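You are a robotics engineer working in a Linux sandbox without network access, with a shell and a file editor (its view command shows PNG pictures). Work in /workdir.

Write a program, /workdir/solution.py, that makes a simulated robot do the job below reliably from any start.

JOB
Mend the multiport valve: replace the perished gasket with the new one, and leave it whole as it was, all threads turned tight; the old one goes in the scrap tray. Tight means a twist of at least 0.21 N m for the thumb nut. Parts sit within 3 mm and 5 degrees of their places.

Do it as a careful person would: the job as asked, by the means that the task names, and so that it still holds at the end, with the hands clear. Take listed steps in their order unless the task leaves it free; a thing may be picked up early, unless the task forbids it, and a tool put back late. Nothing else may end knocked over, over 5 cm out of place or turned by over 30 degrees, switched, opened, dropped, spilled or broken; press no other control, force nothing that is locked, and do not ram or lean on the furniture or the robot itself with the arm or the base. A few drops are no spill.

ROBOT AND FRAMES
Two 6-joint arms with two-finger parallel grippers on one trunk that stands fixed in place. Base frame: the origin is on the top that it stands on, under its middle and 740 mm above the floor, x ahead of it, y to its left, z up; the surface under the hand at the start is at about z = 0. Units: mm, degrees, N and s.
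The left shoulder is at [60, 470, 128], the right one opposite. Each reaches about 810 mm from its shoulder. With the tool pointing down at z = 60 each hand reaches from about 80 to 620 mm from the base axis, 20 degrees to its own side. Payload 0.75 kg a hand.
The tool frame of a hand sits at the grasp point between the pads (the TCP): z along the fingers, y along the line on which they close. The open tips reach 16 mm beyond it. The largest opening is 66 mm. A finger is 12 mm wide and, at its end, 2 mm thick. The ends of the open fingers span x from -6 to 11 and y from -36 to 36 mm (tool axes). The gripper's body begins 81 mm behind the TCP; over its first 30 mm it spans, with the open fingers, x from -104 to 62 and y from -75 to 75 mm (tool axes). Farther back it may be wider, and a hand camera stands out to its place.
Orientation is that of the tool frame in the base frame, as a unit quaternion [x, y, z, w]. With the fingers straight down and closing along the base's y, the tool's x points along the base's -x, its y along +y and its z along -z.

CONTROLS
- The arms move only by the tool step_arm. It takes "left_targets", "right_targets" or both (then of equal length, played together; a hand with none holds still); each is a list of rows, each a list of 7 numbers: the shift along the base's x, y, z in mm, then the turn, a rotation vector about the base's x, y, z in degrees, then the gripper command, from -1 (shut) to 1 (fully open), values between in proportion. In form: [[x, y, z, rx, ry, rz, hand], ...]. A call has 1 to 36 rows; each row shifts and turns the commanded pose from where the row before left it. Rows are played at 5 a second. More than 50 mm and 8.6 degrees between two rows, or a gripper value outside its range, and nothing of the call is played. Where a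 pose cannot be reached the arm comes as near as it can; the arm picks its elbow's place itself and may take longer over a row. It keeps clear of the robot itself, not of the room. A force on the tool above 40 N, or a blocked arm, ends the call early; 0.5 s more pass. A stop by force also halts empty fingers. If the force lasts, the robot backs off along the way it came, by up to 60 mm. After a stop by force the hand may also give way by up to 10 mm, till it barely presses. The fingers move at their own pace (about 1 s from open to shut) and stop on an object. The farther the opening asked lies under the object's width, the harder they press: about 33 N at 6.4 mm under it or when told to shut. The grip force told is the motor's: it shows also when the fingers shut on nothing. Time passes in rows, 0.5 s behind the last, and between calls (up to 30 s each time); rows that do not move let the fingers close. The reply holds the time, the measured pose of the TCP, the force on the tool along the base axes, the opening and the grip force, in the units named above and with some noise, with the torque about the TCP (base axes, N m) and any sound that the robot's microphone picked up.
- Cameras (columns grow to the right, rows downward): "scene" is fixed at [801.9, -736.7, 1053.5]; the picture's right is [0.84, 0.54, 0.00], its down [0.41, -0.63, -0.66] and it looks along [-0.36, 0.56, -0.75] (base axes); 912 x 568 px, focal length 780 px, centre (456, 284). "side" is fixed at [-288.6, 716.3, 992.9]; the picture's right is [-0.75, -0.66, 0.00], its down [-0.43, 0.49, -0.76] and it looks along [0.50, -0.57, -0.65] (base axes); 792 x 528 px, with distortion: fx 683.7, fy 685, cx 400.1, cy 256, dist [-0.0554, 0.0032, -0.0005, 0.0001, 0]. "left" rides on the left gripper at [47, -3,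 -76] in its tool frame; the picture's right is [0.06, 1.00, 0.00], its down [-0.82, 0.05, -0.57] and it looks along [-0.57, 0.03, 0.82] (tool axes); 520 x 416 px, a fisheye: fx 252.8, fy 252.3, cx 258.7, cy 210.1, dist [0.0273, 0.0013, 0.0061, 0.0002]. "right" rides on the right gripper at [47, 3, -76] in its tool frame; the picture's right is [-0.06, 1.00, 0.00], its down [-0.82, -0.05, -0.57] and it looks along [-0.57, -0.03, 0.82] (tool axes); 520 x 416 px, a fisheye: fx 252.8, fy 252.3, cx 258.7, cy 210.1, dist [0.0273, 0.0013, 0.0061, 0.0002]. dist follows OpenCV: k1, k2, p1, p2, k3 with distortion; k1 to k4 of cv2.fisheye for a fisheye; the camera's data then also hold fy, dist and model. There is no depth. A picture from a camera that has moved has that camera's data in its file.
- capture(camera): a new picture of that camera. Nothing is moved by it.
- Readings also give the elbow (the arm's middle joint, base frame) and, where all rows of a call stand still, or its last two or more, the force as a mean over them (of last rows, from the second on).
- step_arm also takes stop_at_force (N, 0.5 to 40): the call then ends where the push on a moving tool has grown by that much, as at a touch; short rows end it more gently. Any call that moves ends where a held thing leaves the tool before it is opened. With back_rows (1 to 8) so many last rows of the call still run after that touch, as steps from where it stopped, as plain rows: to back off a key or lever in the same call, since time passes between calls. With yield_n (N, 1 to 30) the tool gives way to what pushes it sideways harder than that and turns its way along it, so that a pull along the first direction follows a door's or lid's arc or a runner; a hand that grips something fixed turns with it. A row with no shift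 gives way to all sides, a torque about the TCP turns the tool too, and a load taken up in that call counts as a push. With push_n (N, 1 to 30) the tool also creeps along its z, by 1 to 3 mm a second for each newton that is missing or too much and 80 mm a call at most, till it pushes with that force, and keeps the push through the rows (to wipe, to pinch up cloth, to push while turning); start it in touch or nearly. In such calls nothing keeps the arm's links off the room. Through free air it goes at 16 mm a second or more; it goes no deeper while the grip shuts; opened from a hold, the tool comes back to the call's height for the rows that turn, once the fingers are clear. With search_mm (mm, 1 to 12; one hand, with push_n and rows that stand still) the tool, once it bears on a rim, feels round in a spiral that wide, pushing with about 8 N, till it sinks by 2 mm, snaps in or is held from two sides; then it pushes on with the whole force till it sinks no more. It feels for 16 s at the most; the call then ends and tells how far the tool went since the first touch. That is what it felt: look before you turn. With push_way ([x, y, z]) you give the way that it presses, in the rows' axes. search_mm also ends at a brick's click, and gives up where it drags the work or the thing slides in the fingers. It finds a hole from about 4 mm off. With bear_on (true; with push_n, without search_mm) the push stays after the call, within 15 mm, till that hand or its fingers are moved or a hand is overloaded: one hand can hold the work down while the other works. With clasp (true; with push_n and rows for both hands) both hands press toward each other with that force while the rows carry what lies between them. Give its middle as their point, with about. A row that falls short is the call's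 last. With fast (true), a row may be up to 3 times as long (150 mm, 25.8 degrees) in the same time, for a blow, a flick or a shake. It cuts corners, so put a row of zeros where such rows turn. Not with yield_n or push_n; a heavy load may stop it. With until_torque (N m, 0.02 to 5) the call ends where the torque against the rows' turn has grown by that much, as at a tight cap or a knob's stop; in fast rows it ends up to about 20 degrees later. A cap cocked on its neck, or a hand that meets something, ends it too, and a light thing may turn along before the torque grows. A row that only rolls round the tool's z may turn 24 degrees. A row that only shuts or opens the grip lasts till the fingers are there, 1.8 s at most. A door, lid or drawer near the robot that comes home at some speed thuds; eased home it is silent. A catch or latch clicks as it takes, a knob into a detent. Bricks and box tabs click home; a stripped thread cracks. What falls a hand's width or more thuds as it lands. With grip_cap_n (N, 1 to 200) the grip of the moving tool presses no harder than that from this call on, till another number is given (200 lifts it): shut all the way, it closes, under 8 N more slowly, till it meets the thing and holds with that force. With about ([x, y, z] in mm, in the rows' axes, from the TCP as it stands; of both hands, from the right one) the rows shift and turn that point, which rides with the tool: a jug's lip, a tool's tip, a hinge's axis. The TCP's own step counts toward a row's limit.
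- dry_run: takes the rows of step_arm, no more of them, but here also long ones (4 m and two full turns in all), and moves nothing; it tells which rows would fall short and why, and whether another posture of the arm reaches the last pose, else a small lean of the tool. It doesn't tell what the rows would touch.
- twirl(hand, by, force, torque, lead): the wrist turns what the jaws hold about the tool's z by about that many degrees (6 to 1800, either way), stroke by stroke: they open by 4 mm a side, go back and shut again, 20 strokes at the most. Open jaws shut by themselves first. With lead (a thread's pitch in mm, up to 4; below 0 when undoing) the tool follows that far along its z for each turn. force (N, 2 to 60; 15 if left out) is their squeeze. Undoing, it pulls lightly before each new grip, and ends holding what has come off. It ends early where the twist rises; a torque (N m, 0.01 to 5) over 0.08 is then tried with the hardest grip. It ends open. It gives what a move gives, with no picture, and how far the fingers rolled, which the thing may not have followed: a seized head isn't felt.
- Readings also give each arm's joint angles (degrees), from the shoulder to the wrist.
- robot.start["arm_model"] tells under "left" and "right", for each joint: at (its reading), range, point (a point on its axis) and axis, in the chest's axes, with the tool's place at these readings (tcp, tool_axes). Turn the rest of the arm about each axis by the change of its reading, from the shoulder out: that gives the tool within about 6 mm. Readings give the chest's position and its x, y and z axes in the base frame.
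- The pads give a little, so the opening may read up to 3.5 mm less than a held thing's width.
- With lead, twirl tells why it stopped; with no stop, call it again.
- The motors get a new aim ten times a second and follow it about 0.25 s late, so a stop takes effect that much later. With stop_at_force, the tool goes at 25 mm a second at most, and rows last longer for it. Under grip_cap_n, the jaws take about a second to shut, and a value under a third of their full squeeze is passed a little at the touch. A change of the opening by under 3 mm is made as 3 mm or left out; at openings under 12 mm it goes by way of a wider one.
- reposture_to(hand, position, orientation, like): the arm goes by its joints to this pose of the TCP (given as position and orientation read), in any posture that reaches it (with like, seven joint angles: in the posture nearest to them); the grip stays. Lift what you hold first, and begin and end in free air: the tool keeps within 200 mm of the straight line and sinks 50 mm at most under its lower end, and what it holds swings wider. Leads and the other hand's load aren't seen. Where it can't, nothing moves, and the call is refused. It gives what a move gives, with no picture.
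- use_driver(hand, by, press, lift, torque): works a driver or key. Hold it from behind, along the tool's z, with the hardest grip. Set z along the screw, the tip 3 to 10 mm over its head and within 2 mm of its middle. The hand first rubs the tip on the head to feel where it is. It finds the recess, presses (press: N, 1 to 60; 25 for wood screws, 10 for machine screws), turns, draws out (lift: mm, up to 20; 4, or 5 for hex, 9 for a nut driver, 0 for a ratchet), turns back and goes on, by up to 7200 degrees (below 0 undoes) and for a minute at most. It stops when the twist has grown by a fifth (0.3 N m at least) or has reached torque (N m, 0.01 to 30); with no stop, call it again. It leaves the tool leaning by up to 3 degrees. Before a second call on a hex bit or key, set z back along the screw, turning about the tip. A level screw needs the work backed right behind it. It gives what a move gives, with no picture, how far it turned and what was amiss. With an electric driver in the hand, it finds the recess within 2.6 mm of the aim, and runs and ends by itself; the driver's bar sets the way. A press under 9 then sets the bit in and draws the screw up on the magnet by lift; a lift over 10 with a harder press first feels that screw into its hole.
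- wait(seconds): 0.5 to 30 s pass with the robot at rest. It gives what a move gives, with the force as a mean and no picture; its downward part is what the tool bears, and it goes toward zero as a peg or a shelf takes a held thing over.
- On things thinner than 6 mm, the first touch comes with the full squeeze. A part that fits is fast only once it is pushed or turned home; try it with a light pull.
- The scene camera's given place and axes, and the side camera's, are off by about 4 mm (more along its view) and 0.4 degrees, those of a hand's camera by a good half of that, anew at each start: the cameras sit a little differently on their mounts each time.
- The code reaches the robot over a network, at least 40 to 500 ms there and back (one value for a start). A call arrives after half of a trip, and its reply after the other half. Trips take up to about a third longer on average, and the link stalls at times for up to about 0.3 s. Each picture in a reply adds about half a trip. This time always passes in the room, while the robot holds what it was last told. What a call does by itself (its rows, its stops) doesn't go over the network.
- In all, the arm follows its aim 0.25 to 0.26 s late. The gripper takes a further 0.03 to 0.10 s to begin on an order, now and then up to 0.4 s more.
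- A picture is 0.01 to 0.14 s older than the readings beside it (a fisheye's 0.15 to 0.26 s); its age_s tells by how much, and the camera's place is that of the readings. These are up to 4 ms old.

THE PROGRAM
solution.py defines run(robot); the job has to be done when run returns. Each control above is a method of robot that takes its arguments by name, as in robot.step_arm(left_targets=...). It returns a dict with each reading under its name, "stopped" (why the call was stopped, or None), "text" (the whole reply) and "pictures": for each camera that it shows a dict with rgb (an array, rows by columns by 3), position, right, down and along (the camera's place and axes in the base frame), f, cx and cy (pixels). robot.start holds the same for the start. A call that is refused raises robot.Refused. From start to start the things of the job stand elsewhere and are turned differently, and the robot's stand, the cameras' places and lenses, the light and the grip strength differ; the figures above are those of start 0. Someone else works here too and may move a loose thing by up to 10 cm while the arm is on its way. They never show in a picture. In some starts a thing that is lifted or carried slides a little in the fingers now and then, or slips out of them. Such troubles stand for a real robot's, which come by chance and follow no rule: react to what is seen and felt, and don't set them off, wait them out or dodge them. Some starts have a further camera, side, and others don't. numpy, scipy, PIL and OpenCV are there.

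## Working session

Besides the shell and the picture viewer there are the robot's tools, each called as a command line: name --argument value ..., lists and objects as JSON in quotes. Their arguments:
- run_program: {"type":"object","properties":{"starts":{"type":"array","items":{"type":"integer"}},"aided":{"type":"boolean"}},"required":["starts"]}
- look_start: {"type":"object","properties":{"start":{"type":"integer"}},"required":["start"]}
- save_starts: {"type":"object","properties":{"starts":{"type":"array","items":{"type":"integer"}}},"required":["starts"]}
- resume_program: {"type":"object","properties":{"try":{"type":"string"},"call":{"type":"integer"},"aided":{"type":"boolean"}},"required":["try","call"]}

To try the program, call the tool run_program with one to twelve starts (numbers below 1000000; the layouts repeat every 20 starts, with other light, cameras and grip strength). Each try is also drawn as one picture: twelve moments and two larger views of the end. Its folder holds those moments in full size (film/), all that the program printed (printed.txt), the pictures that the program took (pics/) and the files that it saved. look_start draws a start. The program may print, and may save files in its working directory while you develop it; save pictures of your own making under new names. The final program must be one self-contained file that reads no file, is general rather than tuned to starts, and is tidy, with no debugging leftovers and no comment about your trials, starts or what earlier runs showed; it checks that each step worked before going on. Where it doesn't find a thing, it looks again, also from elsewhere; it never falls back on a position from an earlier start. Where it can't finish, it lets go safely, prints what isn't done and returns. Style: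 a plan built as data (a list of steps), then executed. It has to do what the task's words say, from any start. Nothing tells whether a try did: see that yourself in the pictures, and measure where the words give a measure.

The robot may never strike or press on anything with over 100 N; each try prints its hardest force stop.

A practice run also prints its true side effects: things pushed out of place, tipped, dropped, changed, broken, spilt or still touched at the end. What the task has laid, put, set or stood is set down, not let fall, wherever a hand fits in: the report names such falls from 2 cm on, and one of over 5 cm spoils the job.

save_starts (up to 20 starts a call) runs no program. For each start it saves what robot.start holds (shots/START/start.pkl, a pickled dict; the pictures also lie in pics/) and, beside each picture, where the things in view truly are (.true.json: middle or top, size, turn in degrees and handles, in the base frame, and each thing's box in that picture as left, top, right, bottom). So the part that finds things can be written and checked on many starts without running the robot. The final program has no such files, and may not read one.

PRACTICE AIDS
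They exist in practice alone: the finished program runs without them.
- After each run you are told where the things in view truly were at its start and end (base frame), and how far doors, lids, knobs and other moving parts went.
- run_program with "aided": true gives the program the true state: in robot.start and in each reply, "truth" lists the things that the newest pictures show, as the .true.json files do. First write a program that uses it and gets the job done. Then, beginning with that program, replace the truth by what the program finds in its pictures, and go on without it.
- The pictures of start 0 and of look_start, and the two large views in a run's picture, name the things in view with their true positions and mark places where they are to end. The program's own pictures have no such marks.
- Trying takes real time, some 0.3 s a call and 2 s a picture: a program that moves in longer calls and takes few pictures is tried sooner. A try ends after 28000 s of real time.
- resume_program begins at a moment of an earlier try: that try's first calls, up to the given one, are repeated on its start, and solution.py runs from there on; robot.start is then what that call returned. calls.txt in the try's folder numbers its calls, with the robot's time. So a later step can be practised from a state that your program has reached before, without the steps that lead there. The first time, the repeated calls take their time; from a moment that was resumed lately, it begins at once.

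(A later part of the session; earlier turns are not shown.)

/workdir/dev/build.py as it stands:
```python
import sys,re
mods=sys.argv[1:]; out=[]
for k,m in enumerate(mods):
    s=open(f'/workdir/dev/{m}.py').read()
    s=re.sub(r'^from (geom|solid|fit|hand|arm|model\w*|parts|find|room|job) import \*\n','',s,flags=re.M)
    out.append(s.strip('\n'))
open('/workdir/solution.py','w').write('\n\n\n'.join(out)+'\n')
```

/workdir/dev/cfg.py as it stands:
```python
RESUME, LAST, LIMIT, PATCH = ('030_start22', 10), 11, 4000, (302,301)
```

```bash
cd /workdir; cut -c1-200 runs/035_start22/say.txt
```

```text
wide old gasket 0.13 30/0.20 46/0.31 63/0.19 93/0.25 401/0.77 402/0.77 400/0.77 401/0.77 401/0.77 111/0.21 22/0.05 4/0.05 80/0.21 76/0.21 65/0.19
#305 t=819 look right arm [-0.4  0.6 -0.5  0.1  0.1  0. ] old gasket:402/0.77 nut 1:8/1.00 tray:21/0.28 body:71/0.85
       old gasket moved [  7.4   0.6 -17.    0.1 -32.6  -0. ] at [ 140.4 -185.9  118.8] y60 t31.9 true [129, -189, 124] y60 t32 err [10.4  1.2 -1.8]
#308 t=829    sink 13.8 [-0.1 -0.5 12.4] F [4.4, 3.3, 1.5]
#309 t=830    sink 11.6 [ 2.6  0.9 10.6] F [0.4, 0.0, 1.4]
#310 t=831    sink 9.5 [ 0.6 -0.4  8.7] F [6.6, 6.2, -1.0]
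#311 t=832    sink 7.3 [-0.6 -0.9  4.9] F [-2.5, -3.3, 0.8]
#312 t=833    sink 5.1 [-0.7 -1.   4.2] F [-4.5, -4.9, -0.6]
#313 t=834    sink 2.9 [ 0.3 -1.2  1.9] F [0.4, 0.0, 2.8]
#314 t=835    sink 0.7 [ 0.1 -1.2  0.6] F [3.2, 3.0, 1.6]
#315 t=836    sink -1.5 [ 0.4  0.1 -1.9] F [0.8, 0.4, 3.1]
#316 t=837    sink -3.6 [ 0.8  0.3 -3. ] F [1.8, 1.3, 6.7]
#317 t=838    sink -5.8 [ 1.6  0.1 -4.6] F [2.8, 1.4, 6.8]
#318 t=839    sink -8.0 [ 2.6  0.4 -6.5] F [2.1, 1.3, 7.5]
wide old gasket 0.41 245/0.40
#323 t=848 look right arm [0. 0. 0. 0. 0. 0.] old gasket:250/0.41 nut 3:82/0.85
       old gasket moved [ 2.  -0.2 -3.1 -0.3  0.1  0.6] at [ 314.2 -187.1   -1.8] y-0 t0.4 true [304, -188, 4] y0 t0 err [10.2  0.9 -1.8]
==== step 10 scrap ('old gasket',) #323 t=848 real 31 cpu 6
#325 t=852 look right arm [-0.1  0.1 -0.3 -0.  -0.  -0. ] nut 3:24/0.85 tray:61/0.69 body:437/0.89
#325 t=852 spot old gasket none
#327 t=856 look right arm [-0.   0.1 -0.1 -0.  -0.  -0. ] nut 1:41/0.94 nut 2:29/0.90 nut 3:29/0.99 body:150/0.86
#327 t=856 spot old gasket none
#329 t=859 look right arm [-0.1  0.  -0.1  0.  -0.  -0. ] nut 1:33/0.86 nut 2:31/0.93 nut 3:32/0.85 tray:58/0.86 body:330/0.84
#329 t=859 spot old gasket none
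#331 t=862 look right arm [-0.   0.1  0.1  0.  -0.  -0. ] nut 3:33/0.88 tray:77/0.66 body:76/0.88
#331 t=862 spot old gasket [ 314.8 -187.1   -0.6] y0 t0 83 0.53 0.41 true [304, -188, 4] y0 t0 err [10.8  0.9 -0.6]
wide old gasket 0.31 91/0.32
#333 t=866 look right arm [0. 0. 0. 0. 0. 0.] old gasket:92/0.31 tray:20/0.07 body:21/0.43
       old gasket moved [ 0.3  0.8 -0.6  0.3  0.2  0.1] at [ 315.  -186.3   -1.1] y0 t0.2 true [304, -188, 4] y0 t0 err [11.1  1.7 -1.1]
gone? tray 82.84 0.07
#333 t=866 spot tray none
#335 t=870 look right arm [ 0.  -0.2 -0.1  0.  -0.   0. ] nut 3:27/0.88 tray:62/0.71 body:426/0.89
#335 t=870 spot old gasket none
#337 t=874 look right arm [-0.   0.1 -0.1 -0.   0.   0. ] nut 1:41/0.92 nut 2:27/0.83 nut 3:29/1.00 body:149/0.87
#337 t=874 spot old gasket none
#339 t=877 look right arm [ 0.2  0.1 -0.1 -0.   0.  -0. ] nut 1:32/0.87 nut 2:22/0.79 nut 3:33/0.84 tray:60/0.86 body:327/0.85
#339 t=877 spot old gasket none
#341 t=880 look right arm [-0.   0.   0.1  0.  -0.   0. ] nut 3:31/0.82 tray:82/0.70 body:76/0.89
#341 t=880 spot old gasket [ 314.6 -187.2   -0.5] y0 t0 82 0.52 0.41 true [304, -188, 4] y0 t0 err [10.6  0.8 -0.5]
wide old gasket 0.35 98/0.34
#343 t=885 look right arm [0. 0. 0. 0. 0. 0.] old gasket:98/0.35 tray:21/0.07 body:20/0.42
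       old gasket moved [ 0.4  0.5 -0.5 -0.  -0.  -0.4] at [ 315.  -186.7   -1. ] y0 t0.3 true [304, -188, 4] y0 t0 err [11.   1.3 -1. ]
gone? tray 81.84 0.07
#343 t=885 spot tray none
#345 t=889 look right arm [ 0.1 -0.1 -0.1  0.  -0.   0. ] nut 3:28/0.96 tray:64/0.83 body:426/0.88
#345 t=889 spot old gasket none
#347 t=892 look right arm [ 0.1 -0.  -0.   0.   0.  -0. ] nut 1:41/0.93 nut 2:28/0.86 nut 3:27/0.99 body:151/0.88
#347 t=892 spot old gasket none
#349 t=895 look right arm [-0.   0.  -0.1  0.  -0.  -0. ] nut 1:32/0.85 nut 2:25/0.84 nut 3:36/0.94 tray:53/0.75 body:327/0.84
#349 t=895 spot old gasket none
#351 t=899 look right arm [-0.   0.   0.2  0.  -0.   0. ] nut 3:32/0.85 tray:86/0.73 body:71/0.86
#351 t=899 spot old gasket [ 315.  -187.4   -0.5] y0 t0 90 0.59 0.41 true [304, -188, 4] y0 t0 err [11.   0.6 -0.5]
wide old gasket 0.30 85/0.30
#353 t=904 look right arm [0. 0. 0. 0. 0. 0.] old gasket:87/0.30 tray:20/0.06 body:22/0.44
       old gasket moved [ 0.4  0.8 -0.7  0.1  0.   0. ] at [ 315.4 -186.6   -1.1] y0 t0.1 true [304, -188, 4] y0 t0 err [11.4  1.4 -1.1]
gone? tray 85.84 0.06
#353 t=904 spot tray none
#355 t=908 look right arm [ 0.1 -0.  -0.1  0.   0.  -0. ] nut 3:27/1.00 tray:56/0.69 body:407/0.86
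#355 t=908 spot old gasket none
#357 t=911 look right arm [-0.  0. -0.  0.  0.  0.] nut 1:41/0.94 nut 2:28/0.86 nut 3:26/0.98 body:141/0.84
#357 t=911 spot old gasket none
#359 t=914 look right arm [ 0.   0.1 -0.1 -0.  -0.  -0. ] nut 1:32/0.85 nut 2:26/0.89 nut 3:31/0.82 tray:60/0.86 body:324/0.83
#359 t=914 spot old gasket none
#361 t=917 look right arm [-0.   0.1  0.1 -0.  -0.  -0. ] nut 3:32/0.85 tray:85/0.71 body:72/0.89
#361 t=917 spot old gasket [ 315.1 -186.9   -0.8] y0 t0 143 0.65 0.41 true [304, -188, 4] y0 t0 err [11.1  1.1 -0.8]
wide old gasket 0.32 98/0.34
#363 t=922 look right arm [0. 0. 0. 0. 0. 0.] old gasket:96/0.32 tray:23/0.08 body:22/0.61
       old gasket moved [ 0.2  0.1  0.1  0.1 -0.1 -0.2] at [ 315.3 -186.8   -0.7] y0 t0.3 true [304, -188, 4] y0 t0 err [11.3  1.2 -0.7]
gone? tray 81.57 0.08
#363 t=922 spot tray none
#365 t=926 look right arm [ 0.2 -0.  -0.1 -0.   0.   0. ] nut 3:27/0.93 tray:67/0.86 body:422/0.88
#365 t=926 spot old gasket none
#367 t=930 look right arm [-0.2 -0.1  0.   0.  -0.   0. ] nut 1:41/0.94 nut 2:28/0.86 nut 3:28/0.99 body:143/0.87
#367 t=930 spot old gasket none
#369 t=933 look right arm [ 0.1  0.2  0.1 -0.   0.  -0. ] nut 1:32/0.83 nut 2:21/0.79 nut 3:28/0.79 tray:57/0.81 body:326/0.83
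#369 t=933 spot old gasket none
#371 t=936 look right arm [-0.1  0.   0.1 -0.  -0.   0. ] nut 3:32/0.85 tray:85/0.72 body:73/0.85
#371 t=936 spot old gasket [ 315.1 -186.9   -1.1] y0 t0 114 0.66 0.42 true [304, -188, 4] y0 t0 err [11.1  1.2 -1.1]
wide old gasket 0.34 97/0.34
#373 t=941 look right arm [0. 0. 0. 0. 0. 0.] old gasket:97/0.34 tray:20/0.07 body:21/0.50
       old gasket moved [-0.   0.1  0.1  0.3 -0.4 -0.2] at [ 315.  -186.8   -1. ] y0 t0.3 true [304, -188, 4] y0 t0 err [11.   1.2 -1. ]
gone? tray 83.82 0.07
#373 t=941 spot tray none
PRINT scrap old gasket: the old gasket does not stay in sight
#378 t=949 look right arm [ 0.1 -0.2 -0.1  0.   0.   0. ] nut 3:27/0.94 tray:63/0.77 body:432/0.89
#378 t=949 spot old gasket none
#380 t=952 look right arm [-0.1  0.  -0.   0.  -0.   0. ] nut 1:41/0.94 nut 2:28/0.86 nut 3:29/0.99 body:138/0.83
#380 t=952 spot old gasket none
#382 t=955 look right arm [-0.   0.1 -0.   0.  -0.  -0. ] nut 1:33/0.86 nut 2:23/0.80 nut 3:34/0.92 tray:62/0.88 body:314/0.82
#382 t=955 spot old gasket none
#384 t=958 look right arm [ 0.   0.1  0.2  0.  -0.  -0. ] nut 3:33/0.88 tray:81/0.70 body:77/0.93
#384 t=958 spot old gasket [ 315.  -187.1   -0.6] y0 t0 113 0.57 0.42 true [304, -188, 4] y0 t0 err [11.   0.9 -0.6]
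wide old gasket 0.32 91/0.33
#386 t=963 look right arm [0. 0. 0. 0. 0. 0.] old gasket:91/0.32 tray:21/0.07 body:22/0.44
       old gasket moved [-0.1  0.3 -0.5  0.1  0.  -0. ] at [ 315.  -186.8   -1. ] y0 t0.2 true [304, -188, 4] y0 t0 err [11.   1.2 -1. ]
gone? tray 87.13 0.07
#386 t=963 spot tray none
#388 t=967 look right arm [ 0.  -0.1 -0.2 -0.   0.   0. ] nut 3:27/0.91 tray:55/0.60 body:424/0.88
#388 t=967 spot old gasket none
#390 t=970 look right arm [ 0.1  0.  -0.   0.   0.  -0. ] nut 1:41/0.94 nut 2:26/0.79 nut 3:28/0.99 body:145/0.85
#390 t=970 spot old gasket none
#392 t=973 look right arm [-0.1 -0.1  0.   0.  -0.  -0. ] nut 1:30/0.81 nut 2:26/0.82 nut 3:31/0.84 tray:57/0.83 body:329/0.83
#392 t=973 spot old gasket none
#394 t=977 look right arm [-0.1 -0.   0.1  0.  -0.   0. ] nut 3:30/0.80 tray:82/0.71 body:71/0.89
#394 t=977 spot old gasket [ 314.7 -187.3   -0.5] y0 t0 92 0.60 0.42 true [304, -188, 4] y0 t0 err [10.7  0.7 -0.5]
wide old gasket 0.32 92/0.32
#396 t=982 look right arm [0. 0. 0. 0. 0. 0.] old gasket:90/0.32 tray:21/0.07 body:20/0.40
       old gasket moved [ 0.5  0.5 -0.4  0.1  0.1 -0.3] at [ 315.2 -186.8   -0.9] y0 t0.0 true [304, -188, 4] y0 t0 err [11.2  1.2 -0.9]
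gone? tray 82.85 0.07
#396 t=982 spot tray none
#398 t=986 look right arm [ 0.1 -0.1 -0.1  0.   0.   0. ] nut 3:27/1.00 tray:45/0.53 body:419/0.87
#398 t=986 spot old gasket none
#400 t=989 look right arm [ 0. -0. -0.  0.  0.  0.] nut 1:42/0.92 nut 2:27/0.83 nut 3:27/0.99 body:146/0.86
#400 t=989 spot old gasket none
#402 t=992 look right arm [ 0.1  0.3 -0.  -0.  -0.  -0. ] nut 1:28/0.73 nut 2:21/0.75 nut 3:30/0.79 tray:61/0.86 body:320/0.83
#402 t=992 spot old gasket none
#404 t=996 look right arm [ 0.   0.1  0.2 -0.   0.  -0. ] nut 3:29/0.77 tray:77/0.65 body:74/0.89
#404 t=996 spot old gasket [ 315.2 -186.7   -0.8] y0 t0 106 0.65 0.40 true [304, -188, 4] y0 t0 err [11.2  1.3 -0.8]
wide old gasket 0.31 85/0.29
#406 t=1000 look right arm [0. 0. 0. 0. 0. 0.] old gasket:90/0.31 tray:19/0.06 body:21/0.46
       old gasket moved [-0.4 -0.3 -0.3 -0.   0.  -0.2] at [ 314.8 -187.    -1. ] y0 t0.3 true [304, -188, 4] y0 t0 err [10.8  1.  -1. ]
gone? tray 83.83 0.06
#406 t=1000 spot tray none
#408 t=1004 look right arm [ 0.1 -0.  -0.2 -0.   0.  -0. ] nut 3:29/0.96 tray:62/0.77 body:428/0.90
#408 t=1004 spot old gasket none
#410 t=1008 look right arm [-0.2 -0.   0.   0.  -0.   0. ] nut 1:42/0.95 nut 2:27/0.83 nut 3:28/0.98 body:144/0.84
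#410 t=1008 spot old gasket none
#412 t=1011 look right arm [ 0.1  0.   0.   0.   0.  -0. ] nut 1:30/0.79 nut 2:21/0.76 nut 3:32/0.88 tray:58/0.88 body:326/0.83
#412 t=1011 spot old gasket none
#414 t=1014 look right arm [-0.1 -0.   0.1  0.  -0.   0. ] nut 3:33/0.88 tray:78/0.67 body:74/0.85
#414 t=1014 spot old gasket [ 314.6 -187.5   -0.4] y-0 t0 89 0.57 0.41 true [304, -188, 4] y0 t0 err [10.6  0.5 -0.4]
wide old gasket 0.35 95/0.35
#416 t=1019 look right arm [0. 0. 0. 0. 0. 0.] old gasket:99/0.35 tray:23/0.07 body:21/0.46
       old gasket moved [ 0.3  0.6 -0.6  0.2 -0.1  0. ] at [ 314.9 -186.9   -1. ] y0 t0.2 true [304, -188, 4] y0 t0 err [10.9  1.1 -1. ]
gone? tray 86.11 0.07
#416 t=1019 spot tray none
#418 t=1023 look right arm [-0.   0.  -0.1 -0.   0.   0. ] nut 3:28/0.95 tray:65/0.82 body:428/0.89
#418 t=1023 spot old gasket none
#420 t=1026 look right arm [-0.  -0.1  0.   0.   0.   0. ] nut 1:43/0.97 nut 2:27/0.83 nut 3:28/0.99 body:149/0.87
#420 t=1026 spot old gasket none
#422 t=1029 look right arm [-0.  -0.  -0.1  0.  -0.  -0. ] nut 1:29/0.78 nut 2:23/0.83 nut 3:30/0.85 tray:59/0.88 body:317/0.83
#422 t=1029 spot old gasket none
#424 t=1032 look right arm [ 0.   0.   0.2  0.  -0.   0. ] nut 3:32/0.85 tray:78/0.66 body:75/0.85
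#424 t=1032 spot old gasket [ 315.3 -186.5   -0.9] y0 t0 118 0.63 0.41 true [304, -188, 4] y0 t0 err [11.3  1.5 -0.9]
wide old gasket 0.33 93/0.33
#426 t=1037 look right arm [0. 0. 0. 0. 0. 0.] old gasket:93/0.33 tray:19/0.06 body:18/0.28
       old gasket moved [-0.4 -0.4  0.3  0.1 -0.4 -0.1] at [ 315.  -187.    -0.6] y0 t0.3 true [304, -188, 4] y0 t0 err [10.9  1.1 -0.6]
gone? tray 83.84 0.06
#426 t=1037 spot tray none
PRINT scrap old gasket: the old gasket does not stay in sight
#431 t=1046 look right arm [ 0.1  0.  -0.2 -0.   0.   0. ] nut 3:26/0.84 tray:62/0.73 body:423/0.88
#431 t=1046 spot old gasket none
#433 t=1049 look right arm [ 0.1 -0.1  0.1  0.   0.  -0. ] nut 1:42/0.96 nut 2:28/0.86 nut 3:29/0.99 body:145/0.87
#433 t=1049 spot old gasket none
#435 t=1052 look right arm [ 0.1  0.1  0.1 -0.  -0.  -0. ] nut 1:29/0.76 nut 2:23/0.83 nut 3:32/0.83 tray:60/0.84 body:321/0.83
#435 t=1052 spot old gasket none
#437 t=1055 look right arm [-0.1  0.1  0.1 -0.  -0.  -0. ] nut 3:30/0.80 tray:89/0.77 body:73/0.89
#437 t=1055 spot old gasket [ 314.7 -187.5   -0.3] y0 t0 89 0.58 0.42 true [304, -188, 4] y0 t0 err [10.7  0.5 -0.3]
wide old gasket 0.35 93/0.34
#439 t=1060 look right arm [0. 0. 0. 0. 0. 0.] old gasket:95/0.35 tray:19/0.06 body:21/0.43
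       old gasket moved [-0.   0.5 -0.5  0.1 -0.1  0.1] at [ 314.7 -187.    -0.8] y0 t0.2 true [304, -188, 4] y0 t0 err [10.7  1.  -0.8]
gone? tray 84.10 0.06
#439 t=1060 spot tray none
#441 t=1064 look right arm [ 0.  -0.  -0.1  0.   0.   0. ] nut 3:26/0.84 tray:59/0.76 body:429/0.89
#441 t=1064 spot old gasket none
#443 t=1067 look right arm [-0.2 -0.1  0.   0.  -0.   0. ] nut 1:39/0.90 nut 2:28/0.86 nut 3:29/1.00 body:145/0.89
#443 t=1067 spot old gasket none
#445 t=1070 look right arm [ 0.  0. -0.  0. -0. -0.] nut 1:30/0.79 nut 2:26/0.95 nut 3:32/0.85 tray:65/0.92 body:318/0.82
#445 t=1070 spot old gasket none
#447 t=1073 look right arm [-0.1  0.1  0.1 -0.  -0.   0. ] nut 3:27/0.71 tray:84/0.73 body:73/0.89
#447 t=1073 spot old gasket [ 314.9 -187.3   -0.8] y0 t0 114 0.63 0.41 true [304, -188, 4] y0 t0 err [11.   0.8 -0.8]
wide old gasket 0.31 89/0.30
#449 t=1078 look right arm [0. 0. 0. 0. 0. 0.] old gasket:91/0.31 tray:23/0.07 body:22/0.41
       old gasket moved [-0.1  0.4 -0.   0.4 -0.1 -0.2] at [ 314.8 -186.9   -0.8] y-0 t0.2 true [304, -188, 4] y0 t0 err [10.8  1.1 -0.8]
gone? tray 85.86 0.07
#449 t=1078 spot tray none
#451 t=1082 look right arm [-0.   0.1 -0.2 -0.   0.   0. ] nut 3:28/1.00 tray:62/0.77 body:425/0.88
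#451 t=1082 spot old gasket none
#453 t=1086 look right arm [ 0. -0.  0.  0.  0.  0.] nut 1:42/0.95 nut 2:29/0.90 nut 3:29/1.00 body:142/0.88
#453 t=1086 spot old gasket none
#455 t=1089 look right arm [ 0.4 -0.3  0.1  0.   0.1  0. ] nut 1:33/0.88 nut 2:22/0.76 nut 3:32/0.83 tray:57/0.83 body:315/0.81
#455 t=1089 spot old gasket none
#457 t=1092 look right arm [-0.   0.2  0.2 -0.  -0.  -0. ] nut 3:30/0.80 tray:87/0.75 body:74/0.91
#457 t=1092 spot old gasket [ 314.9 -187.8   -0.4] y0 t0 94 0.63 0.41 true [304, -188, 4] y0 t0 err [10.9  0.2 -0.4]
wide old gasket 0.31 91/0.31
#459 t=1097 look right arm [0. 0. 0. 0. 0. 0.] old gasket:91/0.31 tray:20/0.07 body:22/0.44
       old gasket moved [-0.1  0.7 -0.2  0.1  0.1 -0.2] at [ 314.8 -187.1   -0.6] y0 t0.1 true [304, -188, 4] y0 t0 err [10.8  0.9 -0.6]
gone? tray 82.84 0.07
#459 t=1097 spot tray none
#461 t=1101 look right arm [-0.2 -0.1 -0.   0.  -0.   0. ] nut 3:27/0.95 tray:58/0.63 body:425/0.89
#461 t=1101 spot old gasket none
#463 t=1104 look right arm [-0.1  0.1 -0.  -0.  -0.   0. ] nut 1:42/0.96 nut 2:26/0.79 nut 3:28/0.99 body:148/0.91
#463 t=1104 spot old gasket none
#465 t=1107 look right arm [-0.1 -0.1 -0.1  0.  -0.  -0. ] nut 1:32/0.85 nut 2:23/0.83 nut 3:30/0.79 tray:60/0.88 body:316/0.82
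#465 t=1107 spot old gasket none
#467 t=1110 look right arm [-0.1 -0.   0.1  0.  -0.   0. ] nut 3:34/0.91 tray:88/0.74 body:73/0.88
#467 t=1110 spot old gasket [ 314.8 -187.3   -0.9] y0 t0 154 0.65 0.41 true [304, -188, 4] y0 t0 err [10.8  0.7 -0.9]
wide old gasket 0.31 85/0.29
#469 t=1115 look right arm [0. 0. 0. 0. 0. 0.] old gasket:88/0.31 tray:21/0.07 body:21/0.50
       old gasket moved [ 0.6  0.3  0.1  0.1 -0.2 -0.3] at [ 315.4 -187.    -0.9] y-0 t0.2 true [304, -188, 4] y0 t0 err [11.4  1.  -0.9]
gone? tray 85.86 0.07
#469 t=1115 spot tray none
#471 t=1119 look right arm [ 0.3  0.1 -0.2 -0.   0.  -0. ] nut 3:27/0.88 tray:61/0.69 body:424/0.87
#471 t=1119 spot old gasket none
#473 t=1122 look right arm [ 0.  -0.1  0.   0.   0.  -0. ] nut 1:42/0.96 nut 2:28/0.86 nut 3:28/0.99 body:149/0.88
#473 t=1122 spot old gasket none
#475 t=1125 look right arm [ 0.   0.1  0.1 -0.   0.  -0. ] nut 1:32/0.85 nut 2:23/0.83 nut 3:33/0.86 tray:58/0.81 body:328/0.84
#475 t=1125 spot old gasket none
#477 t=1129 look right arm [-0.   0.   0.1  0.  -0.  -0. ] nut 3:31/0.82 tray:86/0.73 body:77/0.90
#477 t=1129 spot old gasket [ 314.7 -187.1   -0.8] y0 t0 101 0.63 0.41 true [304, -188, 4] y0 t0 err [10.7  0.9 -0.8]
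wide old gasket 0.32 93/0.33
#479 t=1133 look right arm [0. 0. 0. 0. 0. 0.] old gasket:91/0.32 tray:19/0.06 body:19/0.31
       old gasket moved [ 0.1 -0.1 -0.2  0.   0.  -0.2] at [ 314.8 -187.3   -1. ] y0 t0.3 true [304, -188, 4] y0 t0 err [10.8  0.8 -1. ]
gone? tray 83.85 0.06
#479 t=1133 spot tray none
PRINT scrap old gasket: the old gasket does not stay in sight
#484 t=1142 look right arm [ 0.  -0.1 -0.2  0.  -0.  -0. ] nut 3:27/0.91 tray:64/0.81 body:423/0.89
#484 t=1142 spot old gasket none
#486 t=1145 look right arm [-0.2  0.   0.   0.  -0.   0. ] nut 1:43/0.97 nut 2:29/0.90 nut 3:27/0.98 body:149/0.89
#486 t=1145 spot old gasket none
#488 t=1148 look right arm [-0.   0.2 -0.1 -0.  -0.  -0. ] nut 1:31/0.82 nut 2:27/0.88 nut 3:29/0.78 tray:57/0.81 body:326/0.84
#488 t=1148 spot old gasket none
#490 t=1151 look right arm [-0.1  0.   0.1 -0.  -0.   0. ] nut 3:31/0.82 tray:75/0.64 body:75/0.91
#490 t=1151 spot old gasket [ 315.1 -186.8   -0.9] y0 t0 122 0.66 0.41 true [304, -188, 4] y0 t0 err [11.1  1.2 -0.9]
wide old gasket 0.32 94/0.32
#492 t=1156 look right arm [0. 0. 0. 0. 0. 0.] old gasket:93/0.32 tray:22/0.07 body:20/0.40
       old gasket moved [-0.1 -0.2  0.2  0.1  0.  -0.2] at [ 315.1 -187.    -0.6] y0 t0.2 true [304, -188, 4] y0 t0 err [11.1  1.  -0.6]
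gone? tray 83.85 0.07
#492 t=1156 spot tray none
#494 t=1160 look right arm [ 0.  -0.1 -0.2 -0.   0.   0. ] nut 3:26/0.90 tray:67/0.82 body:431/0.89
#494 t=1160 spot old gasket none
#496 t=1163 look right arm [-0.1  0.   0.   0.   0.   0. ] nut 1:42/0.96 nut 2:28/0.86 nut 3:29/1.00 body:146/0.89
#496 t=1163 spot old gasket none
#498 t=1166 look right arm [ 0.1 -0.   0.1  0.   0.  -0. ] nut 1:32/0.85 nut 2:24/0.87 nut 3:31/0.88 tray:60/0.88 body:323/0.84
#498 t=1166 spot old gasket none
#500 t=1169 look right arm [-0.1  0.1  0.1 -0.  -0.  -0. ] nut 3:29/0.77 tray:80/0.69 body:77/0.85
#500 t=1169 spot old gasket [ 314.7 -187.4   -0.6] y0 t0 86 0.56 0.41 true [304, -188, 4] y0 t0 err [10.7  0.6 -0.6]
wide old gasket 0.35 100/0.35
#502 t=1174 look right arm [0. 0. 0. 0. 0. 0.] old gasket:100/0.35 tray:21/0.07 body:19/0.27
       old gasket moved [ 0.2  0.3 -0.1  0.1  0.1 -0.2] at [ 314.9 -187.2   -0.7] y-0 t0.3 true [304, -188, 4] y0 t0 err [10.9  0.9 -0.7]
gone? tray 85.12 0.07
#502 t=1174 spot tray none
#504 t=1178 look right arm [ 0.1 -0.1 -0.1  0.   0.  -0. ] nut 3:28/0.96 tray:48/0.53 body:431/0.88
#504 t=1178 spot old gasket none
#506 t=1181 look right arm [ 0.  -0.1  0.1  0.   0.  -0. ] nut 1:40/0.93 nut 2:28/0.86 nut 3:29/1.00 body:140/0.88
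#506 t=1181 spot old gasket none
#508 t=1184 look right arm [-0.   0.1 -0.1 -0.  -0.  -0. ] nut 1:33/0.86 nut 2:23/0.83 nut 3:31/0.82 tray:61/0.87 body:322/0.83
#508 t=1184 spot old gasket none
#510 t=1188 look right arm [-0.1 -0.   0.1 -0.  -0.   0. ] nut 3:30/0.80 tray:82/0.69 body:77/0.93
#510 t=1188 spot old gasket [ 314.9 -187.2   -0.6] y0 t0 139 0.65 0.41 true [304, -188, 4] y0 t0 err [10.9  0.8 -0.6]
wide old gasket 0.31 88/0.31
#512 t=1192 look right arm [0. 0. 0. 0. 0. 0.] old gasket:87/0.31 tray:22/0.07 body:20/0.40
       old gasket moved [ 0.3  0.   0.   0.1 -0.1 -0.2] at [ 315.2 -187.2   -0.6] y-0 t0.1 true [304, -188, 4] y0 t0 err [11.2  0.8 -0.6]
gone? tray 85.83 0.07
#512 t=1192 spot tray none
#514 t=1197 look right arm [ 0.1 -0.2 -0.   0.   0.   0. ] nut 3:29/0.99 tray:61/0.79 body:415/0.87
#514 t=1197 spot old gasket none
#516 t=1200 look right arm [-0.   0.1 -0.  -0.   0.   0. ] nut 1:42/0.96 nut 2:26/0.79 nut 3:28/0.99 body:147/0.88
#516 t=1200 spot old gasket none
#518 t=1203 look right arm [-0.1 -0.   0.   0.  -0.  -0. ] nut 1:28/0.75 nut 2:23/0.83 nut 3:31/0.84 tray:58/0.84 body:324/0.83
#518 t=1203 spot old gasket none
#520 t=1206 look right arm [-0.   0.1  0.2 -0.  -0.  -0. ] nut 3:31/0.82 tray:83/0.71 body:72/0.87
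#520 t=1206 spot old gasket [ 315.1 -187.1   -0.7] y0 t0 87 0.56 0.42 true [304, -188, 4] y0 t0 err [11.1  0.9 -0.7]
wide old gasket 0.28 82/0.28
#522 t=1211 look right arm [0. 0. 0. 0. 0. 0.] old gasket:82/0.28 tray:19/0.06 body:20/0.32
       old gasket moved [-0.   0.2 -0.2  0.3 -0.1  0. ] at [ 315.1 -186.9   -1. ] y0 t0.2 true [304, -188, 4] y0 t0 err [11.1  1.1 -1. ]
gone? tray 83.84 0.06
#522 t=1211 spot tray none
#524 t=1215 look right arm [-0.1 -0.1 -0.1  0.  -0.   0. ] nut 3:27/0.94 tray:52/0.55 body:414/0.87
#524 t=1215 spot old gasket none
#526 t=1218 look right arm [ 0.1 -0.  -0.   0.   0.  -0. ] nut 1:43/0.97 nut 2:28/0.86 nut 3:28/0.99 body:149/0.89
#526 t=1218 spot old gasket none
#528 t=1222 look right arm [ 0.1  0.1 -0.1 -0.  -0.  -0. ] nut 1:31/0.80 nut 2:20/0.71 nut 3:30/0.77 tray:54/0.81 body:320/0.84
#528 t=1222 spot old gasket none
#530 t=1225 look right arm [-0.1  0.   0.1 -0.  -0.   0. ] nut 3:31/0.82 tray:82/0.70 body:70/0.85
#530 t=1225 spot old gasket [ 315.3 -187.1   -0.9] y0 t0 138 0.66 0.41 true [304, -188, 4] y0 t0 err [11.3  0.9 -0.9]
wide old gasket 0.34 97/0.35
#532 t=1229 look right arm [0. 0. 0. 0. 0. 0.] old gasket:96/0.34 tray:21/0.07 body:22/0.36
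       old gasket moved [-0.   0.   0.1  0.2 -0.3 -0.1] at [ 315.3 -187.    -0.7] y0 t0.0 true [304, -188, 4] y0 t0 err [11.3  0.9 -0.7]
gone? tray 82.84 0.07
#532 t=1229 spot tray none
PRINT scrap old gasket: the old gasket does not stay in sight
#537 t=1238 look right arm [ 0.  -0.1 -0.1  0.  -0.   0. ] nut 3:26/0.94 tray:64/0.69 body:417/0.87
#537 t=1238 spot old gasket none
#539 t=1241 look right arm [ 0.1 -0.1  0.   0.   0.  -0. ] nut 1:40/0.91 nut 2:29/0.90 nut 3:27/0.95 body:148/0.88
#539 t=1241 spot old gasket none
#541 t=1244 look right arm [-0.2  0.1 -0.2  0.  -0.  -0. ] nut 1:31/0.82 nut 2:27/0.95 nut 3:32/0.86 tray:52/0.76 body:316/0.82
#541 t=1244 spot old gasket none
#543 t=1247 look right arm [-0.   0.   0.2  0.  -0.  -0. ] nut 3:31/0.82 tray:79/0.68 body:75/0.89
#543 t=1247 spot old gasket [ 315.  -187.1   -0.8] y0 t0 140 0.65 0.41 true [304, -188, 4] y0 t0 err [11.   0.9 -0.8]
wide old gasket 0.34 98/0.35
#545 t=1251 look right arm [0. 0. 0. 0. 0. 0.] old gasket:97/0.34 tray:22/0.07 body:22/0.47
       old gasket moved [-0.   0.1  0.4  0.1 -0.1 -0.1] at [ 315.  -187.    -0.4] y0 t0.2 true [304, -188, 4] y0 t0 err [11.   1.  -0.4]
gone? tray 85.86 0.07
#545 t=1251 spot tray none
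#547 t=1256 look right arm [ 0.   0.  -0.1 -0.   0.   0. ] nut 3:23/0.81 tray:46/0.54 body:410/0.86
#547 t=1256 spot old gasket none
#549 t=1259 look right arm [ 0. -0.  0.  0.  0.  0.] nut 1:41/0.94 nut 2:28/0.86 nut 3:28/0.99 body:140/0.84
#549 t=1259 spot old gasket none
#551 t=1262 look right arm [ 0.1 -0.1  0.1  0.   0.  -0. ] nut 1:27/0.72 nut 2:25/0.91 nut 3:30/0.79 tray:55/0.83 body:319/0.82
#551 t=1262 spot old gasket none
#553 t=1264 look right arm [-0.1  0.1  0.1 -0.  -0.   0. ] nut 3:33/0.88 tray:85/0.73 body:74/0.90
#553 t=1264 spot old gasket [ 314.9 -187.7   -0.3] y0 t0 86 0.56 0.41 true [304, -188, 4] y0 t0 err [10.9  0.3 -0.3]
wide old gasket 0.33 99/0.33
#555 t=1269 look right arm [0. 0. 0. 0. 0. 0.] old gasket:99/0.33 tray:18/0.06 body:20/0.39
       old gasket moved [ 0.5  0.7 -0.6  0.1  0.1 -0.1] at [ 315.4 -187.    -0.9] y0 t0.2 true [304, -188, 4] y0 t0 err [11.4  1.  -0.9]
gone? tray 85.85 0.06
#555 t=1269 spot tray none
#557 t=1273 look right arm [ 0.1 -0.1 -0.1  0.   0.   0. ] nut 3:27/0.88 tray:48/0.55 body:423/0.87
#557 t=1273 spot old gasket none
#559 t=1277 look right arm [-0.   0.1 -0.  -0.   0.   0. ] nut 1:42/0.96 nut 2:27/0.83 nut 3:28/0.99 body:143/0.88
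#559 t=1277 spot old gasket none
#561 t=1280 look right arm [-0.1  0.1 -0.   0.  -0.  -0. ] nut 1:30/0.81 nut 2:28/0.89 nut 3:31/0.82 tray:65/0.90 body:330/0.84
#561 t=1280 spot old gasket none
#563 t=1283 look right arm [-0.1  0.1  0.1 -0.  -0.  -0. ] nut 3:30/0.80 tray:85/0.73 body:72/0.92
#563 t=1283 spot old gasket [ 315.4 -187.2   -0.6] y0 t0 91 0.60 0.41 true [304, -188, 4] y0 t0 err [11.4  0.8 -0.6]
wide old gasket 0.32 92/0.33
#565 t=1288 look right arm [0. 0. 0. 0. 0. 0.] old gasket:91/0.32 tray:22/0.07 body:19/0.33
       old gasket moved [-0.5  0.4 -0.2  0.  -0.2 -0.2] at [ 314.8 -186.8   -0.8] y-0 t0.1 true [304, -188, 4] y0 t0 err [10.8  1.2 -0.8]
gone? tray 85.84 0.07
#565 t=1288 spot tray none
#567 t=1292 look right arm [-0.  -0.2 -0.1  0.  -0.   0. ] nut 3:26/0.91 tray:68/0.87 body:414/0.86
#567 t=1292 spot old gasket none
#569 t=1295 look right arm [ 0.  0.  0. -0.  0. -0.] nut 1:40/0.93 nut 2:27/0.83 nut 3:28/0.99 body:138/0.84
#569 t=1295 spot old gasket none
#571 t=1298 look right arm [ 0.2  0.2  0.1 -0.   0.  -0. ] nut 1:29/0.76 nut 2:23/0.83 nut 3:30/0.81 tray:57/0.79 body:323/0.83
#571 t=1298 spot old gasket none
#573 t=1302 look right arm [-0.  -0.1  0.2  0.  -0.   0. ] nut 3:30/0.80 tray:83/0.71 body:75/0.91
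#573 t=1302 spot old gasket [ 315.  -186.9   -0.6] y0 t0 134 0.62 0.41 true [304, -188, 4] y0 t0 err [11.   1.1 -0.6]
wide old gasket 0.33 95/0.34
#575 t=1306 look right arm [0. 0. 0. 0. 0. 0.] old gasket:91/0.33 tray:22/0.07 body:22/0.47
       old gasket moved [-0.2 -0.4 -0.1  0.1 -0.2 -0. ] at [ 314.8 -187.3   -0.7] y-0 t0.2 true [304, -188, 4] y0 t0 err [10.8  0.7 -0.7]
gone? tray 85.13 0.07
#575 t=1306 spot tray none
#577 t=1310 look right arm [ 0.  -0.1 -0.1  0.   0.  -0. ] nut 3:28/0.95 tray:68/0.88 body:436/0.91
#577 t=1310 spot old gasket none
#579 t=1313 look right arm [-0.2  0.1 -0.  -0.  -0.   0. ] nut 1:41/0.94 nut 2:29/0.90 nut 3:27/0.99 body:146/0.88
#579 t=1313 spot old gasket none
#581 t=1316 look right arm [-0.   0.  -0.1  0.  -0.  -0. ] nut 1:29/0.76 nut 2:25/0.87 nut 3:35/0.96 tray:57/0.86 body:315/0.82
#581 t=1316 spot old gasket none
#583 t=1319 look right arm [-0.  -0.1  0.1  0.  -0.   0. ] nut 3:29/0.77 tray:85/0.72 body:76/0.86
#583 t=1319 spot old gasket [ 314.9 -186.9   -0.8] y0 t0 131 0.66 0.42 true [304, -188, 4] y0 t0 err [10.9  1.1 -0.8]
wide old gasket 0.34 97/0.33
#585 t=1324 look right arm [0. 0. 0. 0. 0. 0.] old gasket:99/0.34 tray:17/0.06 body:20/0.33
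       old gasket moved [-0.1 -0.4  0.2  0.2 -0.  -0.1] at [ 314.7 -187.3   -0.5] y-0 t0.2 true [304, -188, 4] y0 t0 err [10.8  0.7 -0.5]
gone? tray 81.57 0.06
#585 t=1324 spot tray none
PRINT scrap old gasket: the old gasket does not stay in sight
PRINT Not done from step 10
```

```bash
cd /workdir; ls dev; wc -l dev/{geom,solid,fit,hand,parts,find,arm,room,job}.py; cat dev/mk.sh; ls runs | tail -5
```

```text
D1.pkl
D2.pkl
arm.py
arm_old.py
arm_v3.py
base0.py
build.py
calib.py
calls.py
cfg.py
data.py
devrun.py
draw.py
ed.py
find.py
fingerfit.pkl
fingers.pkl
fit.py
fit_old.py
geom.py
hand.py
hand_v1.py
harness.py
job.py
job_v1.py
job_v2.py
job_v3.py
kin.pkl
lagan.py
lagan2.py
mk.sh
model0.py
model1.py
model2.py
mont.py
offl.py
ov.py
parts.py
room.py
room_v1.py
room_v2.py
room_v3.py
sets.pkl
show.py
sim_look.py
solid.py
t1.py
t10.py
t11.py
t12.py
t13.py
t14.py
t15.py
t16.py
t17.py
t2.py
t20.py
t21.py
t22.py
t23.py
t24.py
t25.py
t26.py
t27.py
t28.py
t29.py
t3.py
t30.py
t31.py
t32.py
t33.py
t34.py
t35.py
t36.py
t37.py
t4.py
t5.py
t6.py
t7.py
t8.py
t9.py
tr.py
x1.py
x10.py
x11.py
x12.py
x2.py
x3.py
x4.py
x5.py
x6.py
x7.py
x8.py
x9.py
xcommon.py
  132 dev/geom.py
  142 dev/solid.py
  133 dev/fit.py
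   76 dev/hand.py
  111 dev/parts.py
  148 dev/find.py
  253 dev/arm.py
  211 dev/room.py
  629 dev/job.py
 1835 total
#!/bin/bash
# usage: mk.sh LAST [RUN STEP]
cd /workdir
R=None; [ -n "$2" ] && R="('$2', $3)"
echo "RESUME, LAST, LIMIT, PATCH = $R, $1, ${LIMIT:-4000}, ${PATCH:-None}" > dev/cfg.py
python3 dev/build.py geom solid fit hand parts find arm room job harness cfg devrun && python3 -c "import solution"
[ -n "$2" ] && python3 -c "import pickle; print('call', pickle.load(open('/workdir/runs/$2/state.pkl','rb'))[$3]['call'])"
true
031_start9
032_start9
033_start19
034_start19
035_start22
```

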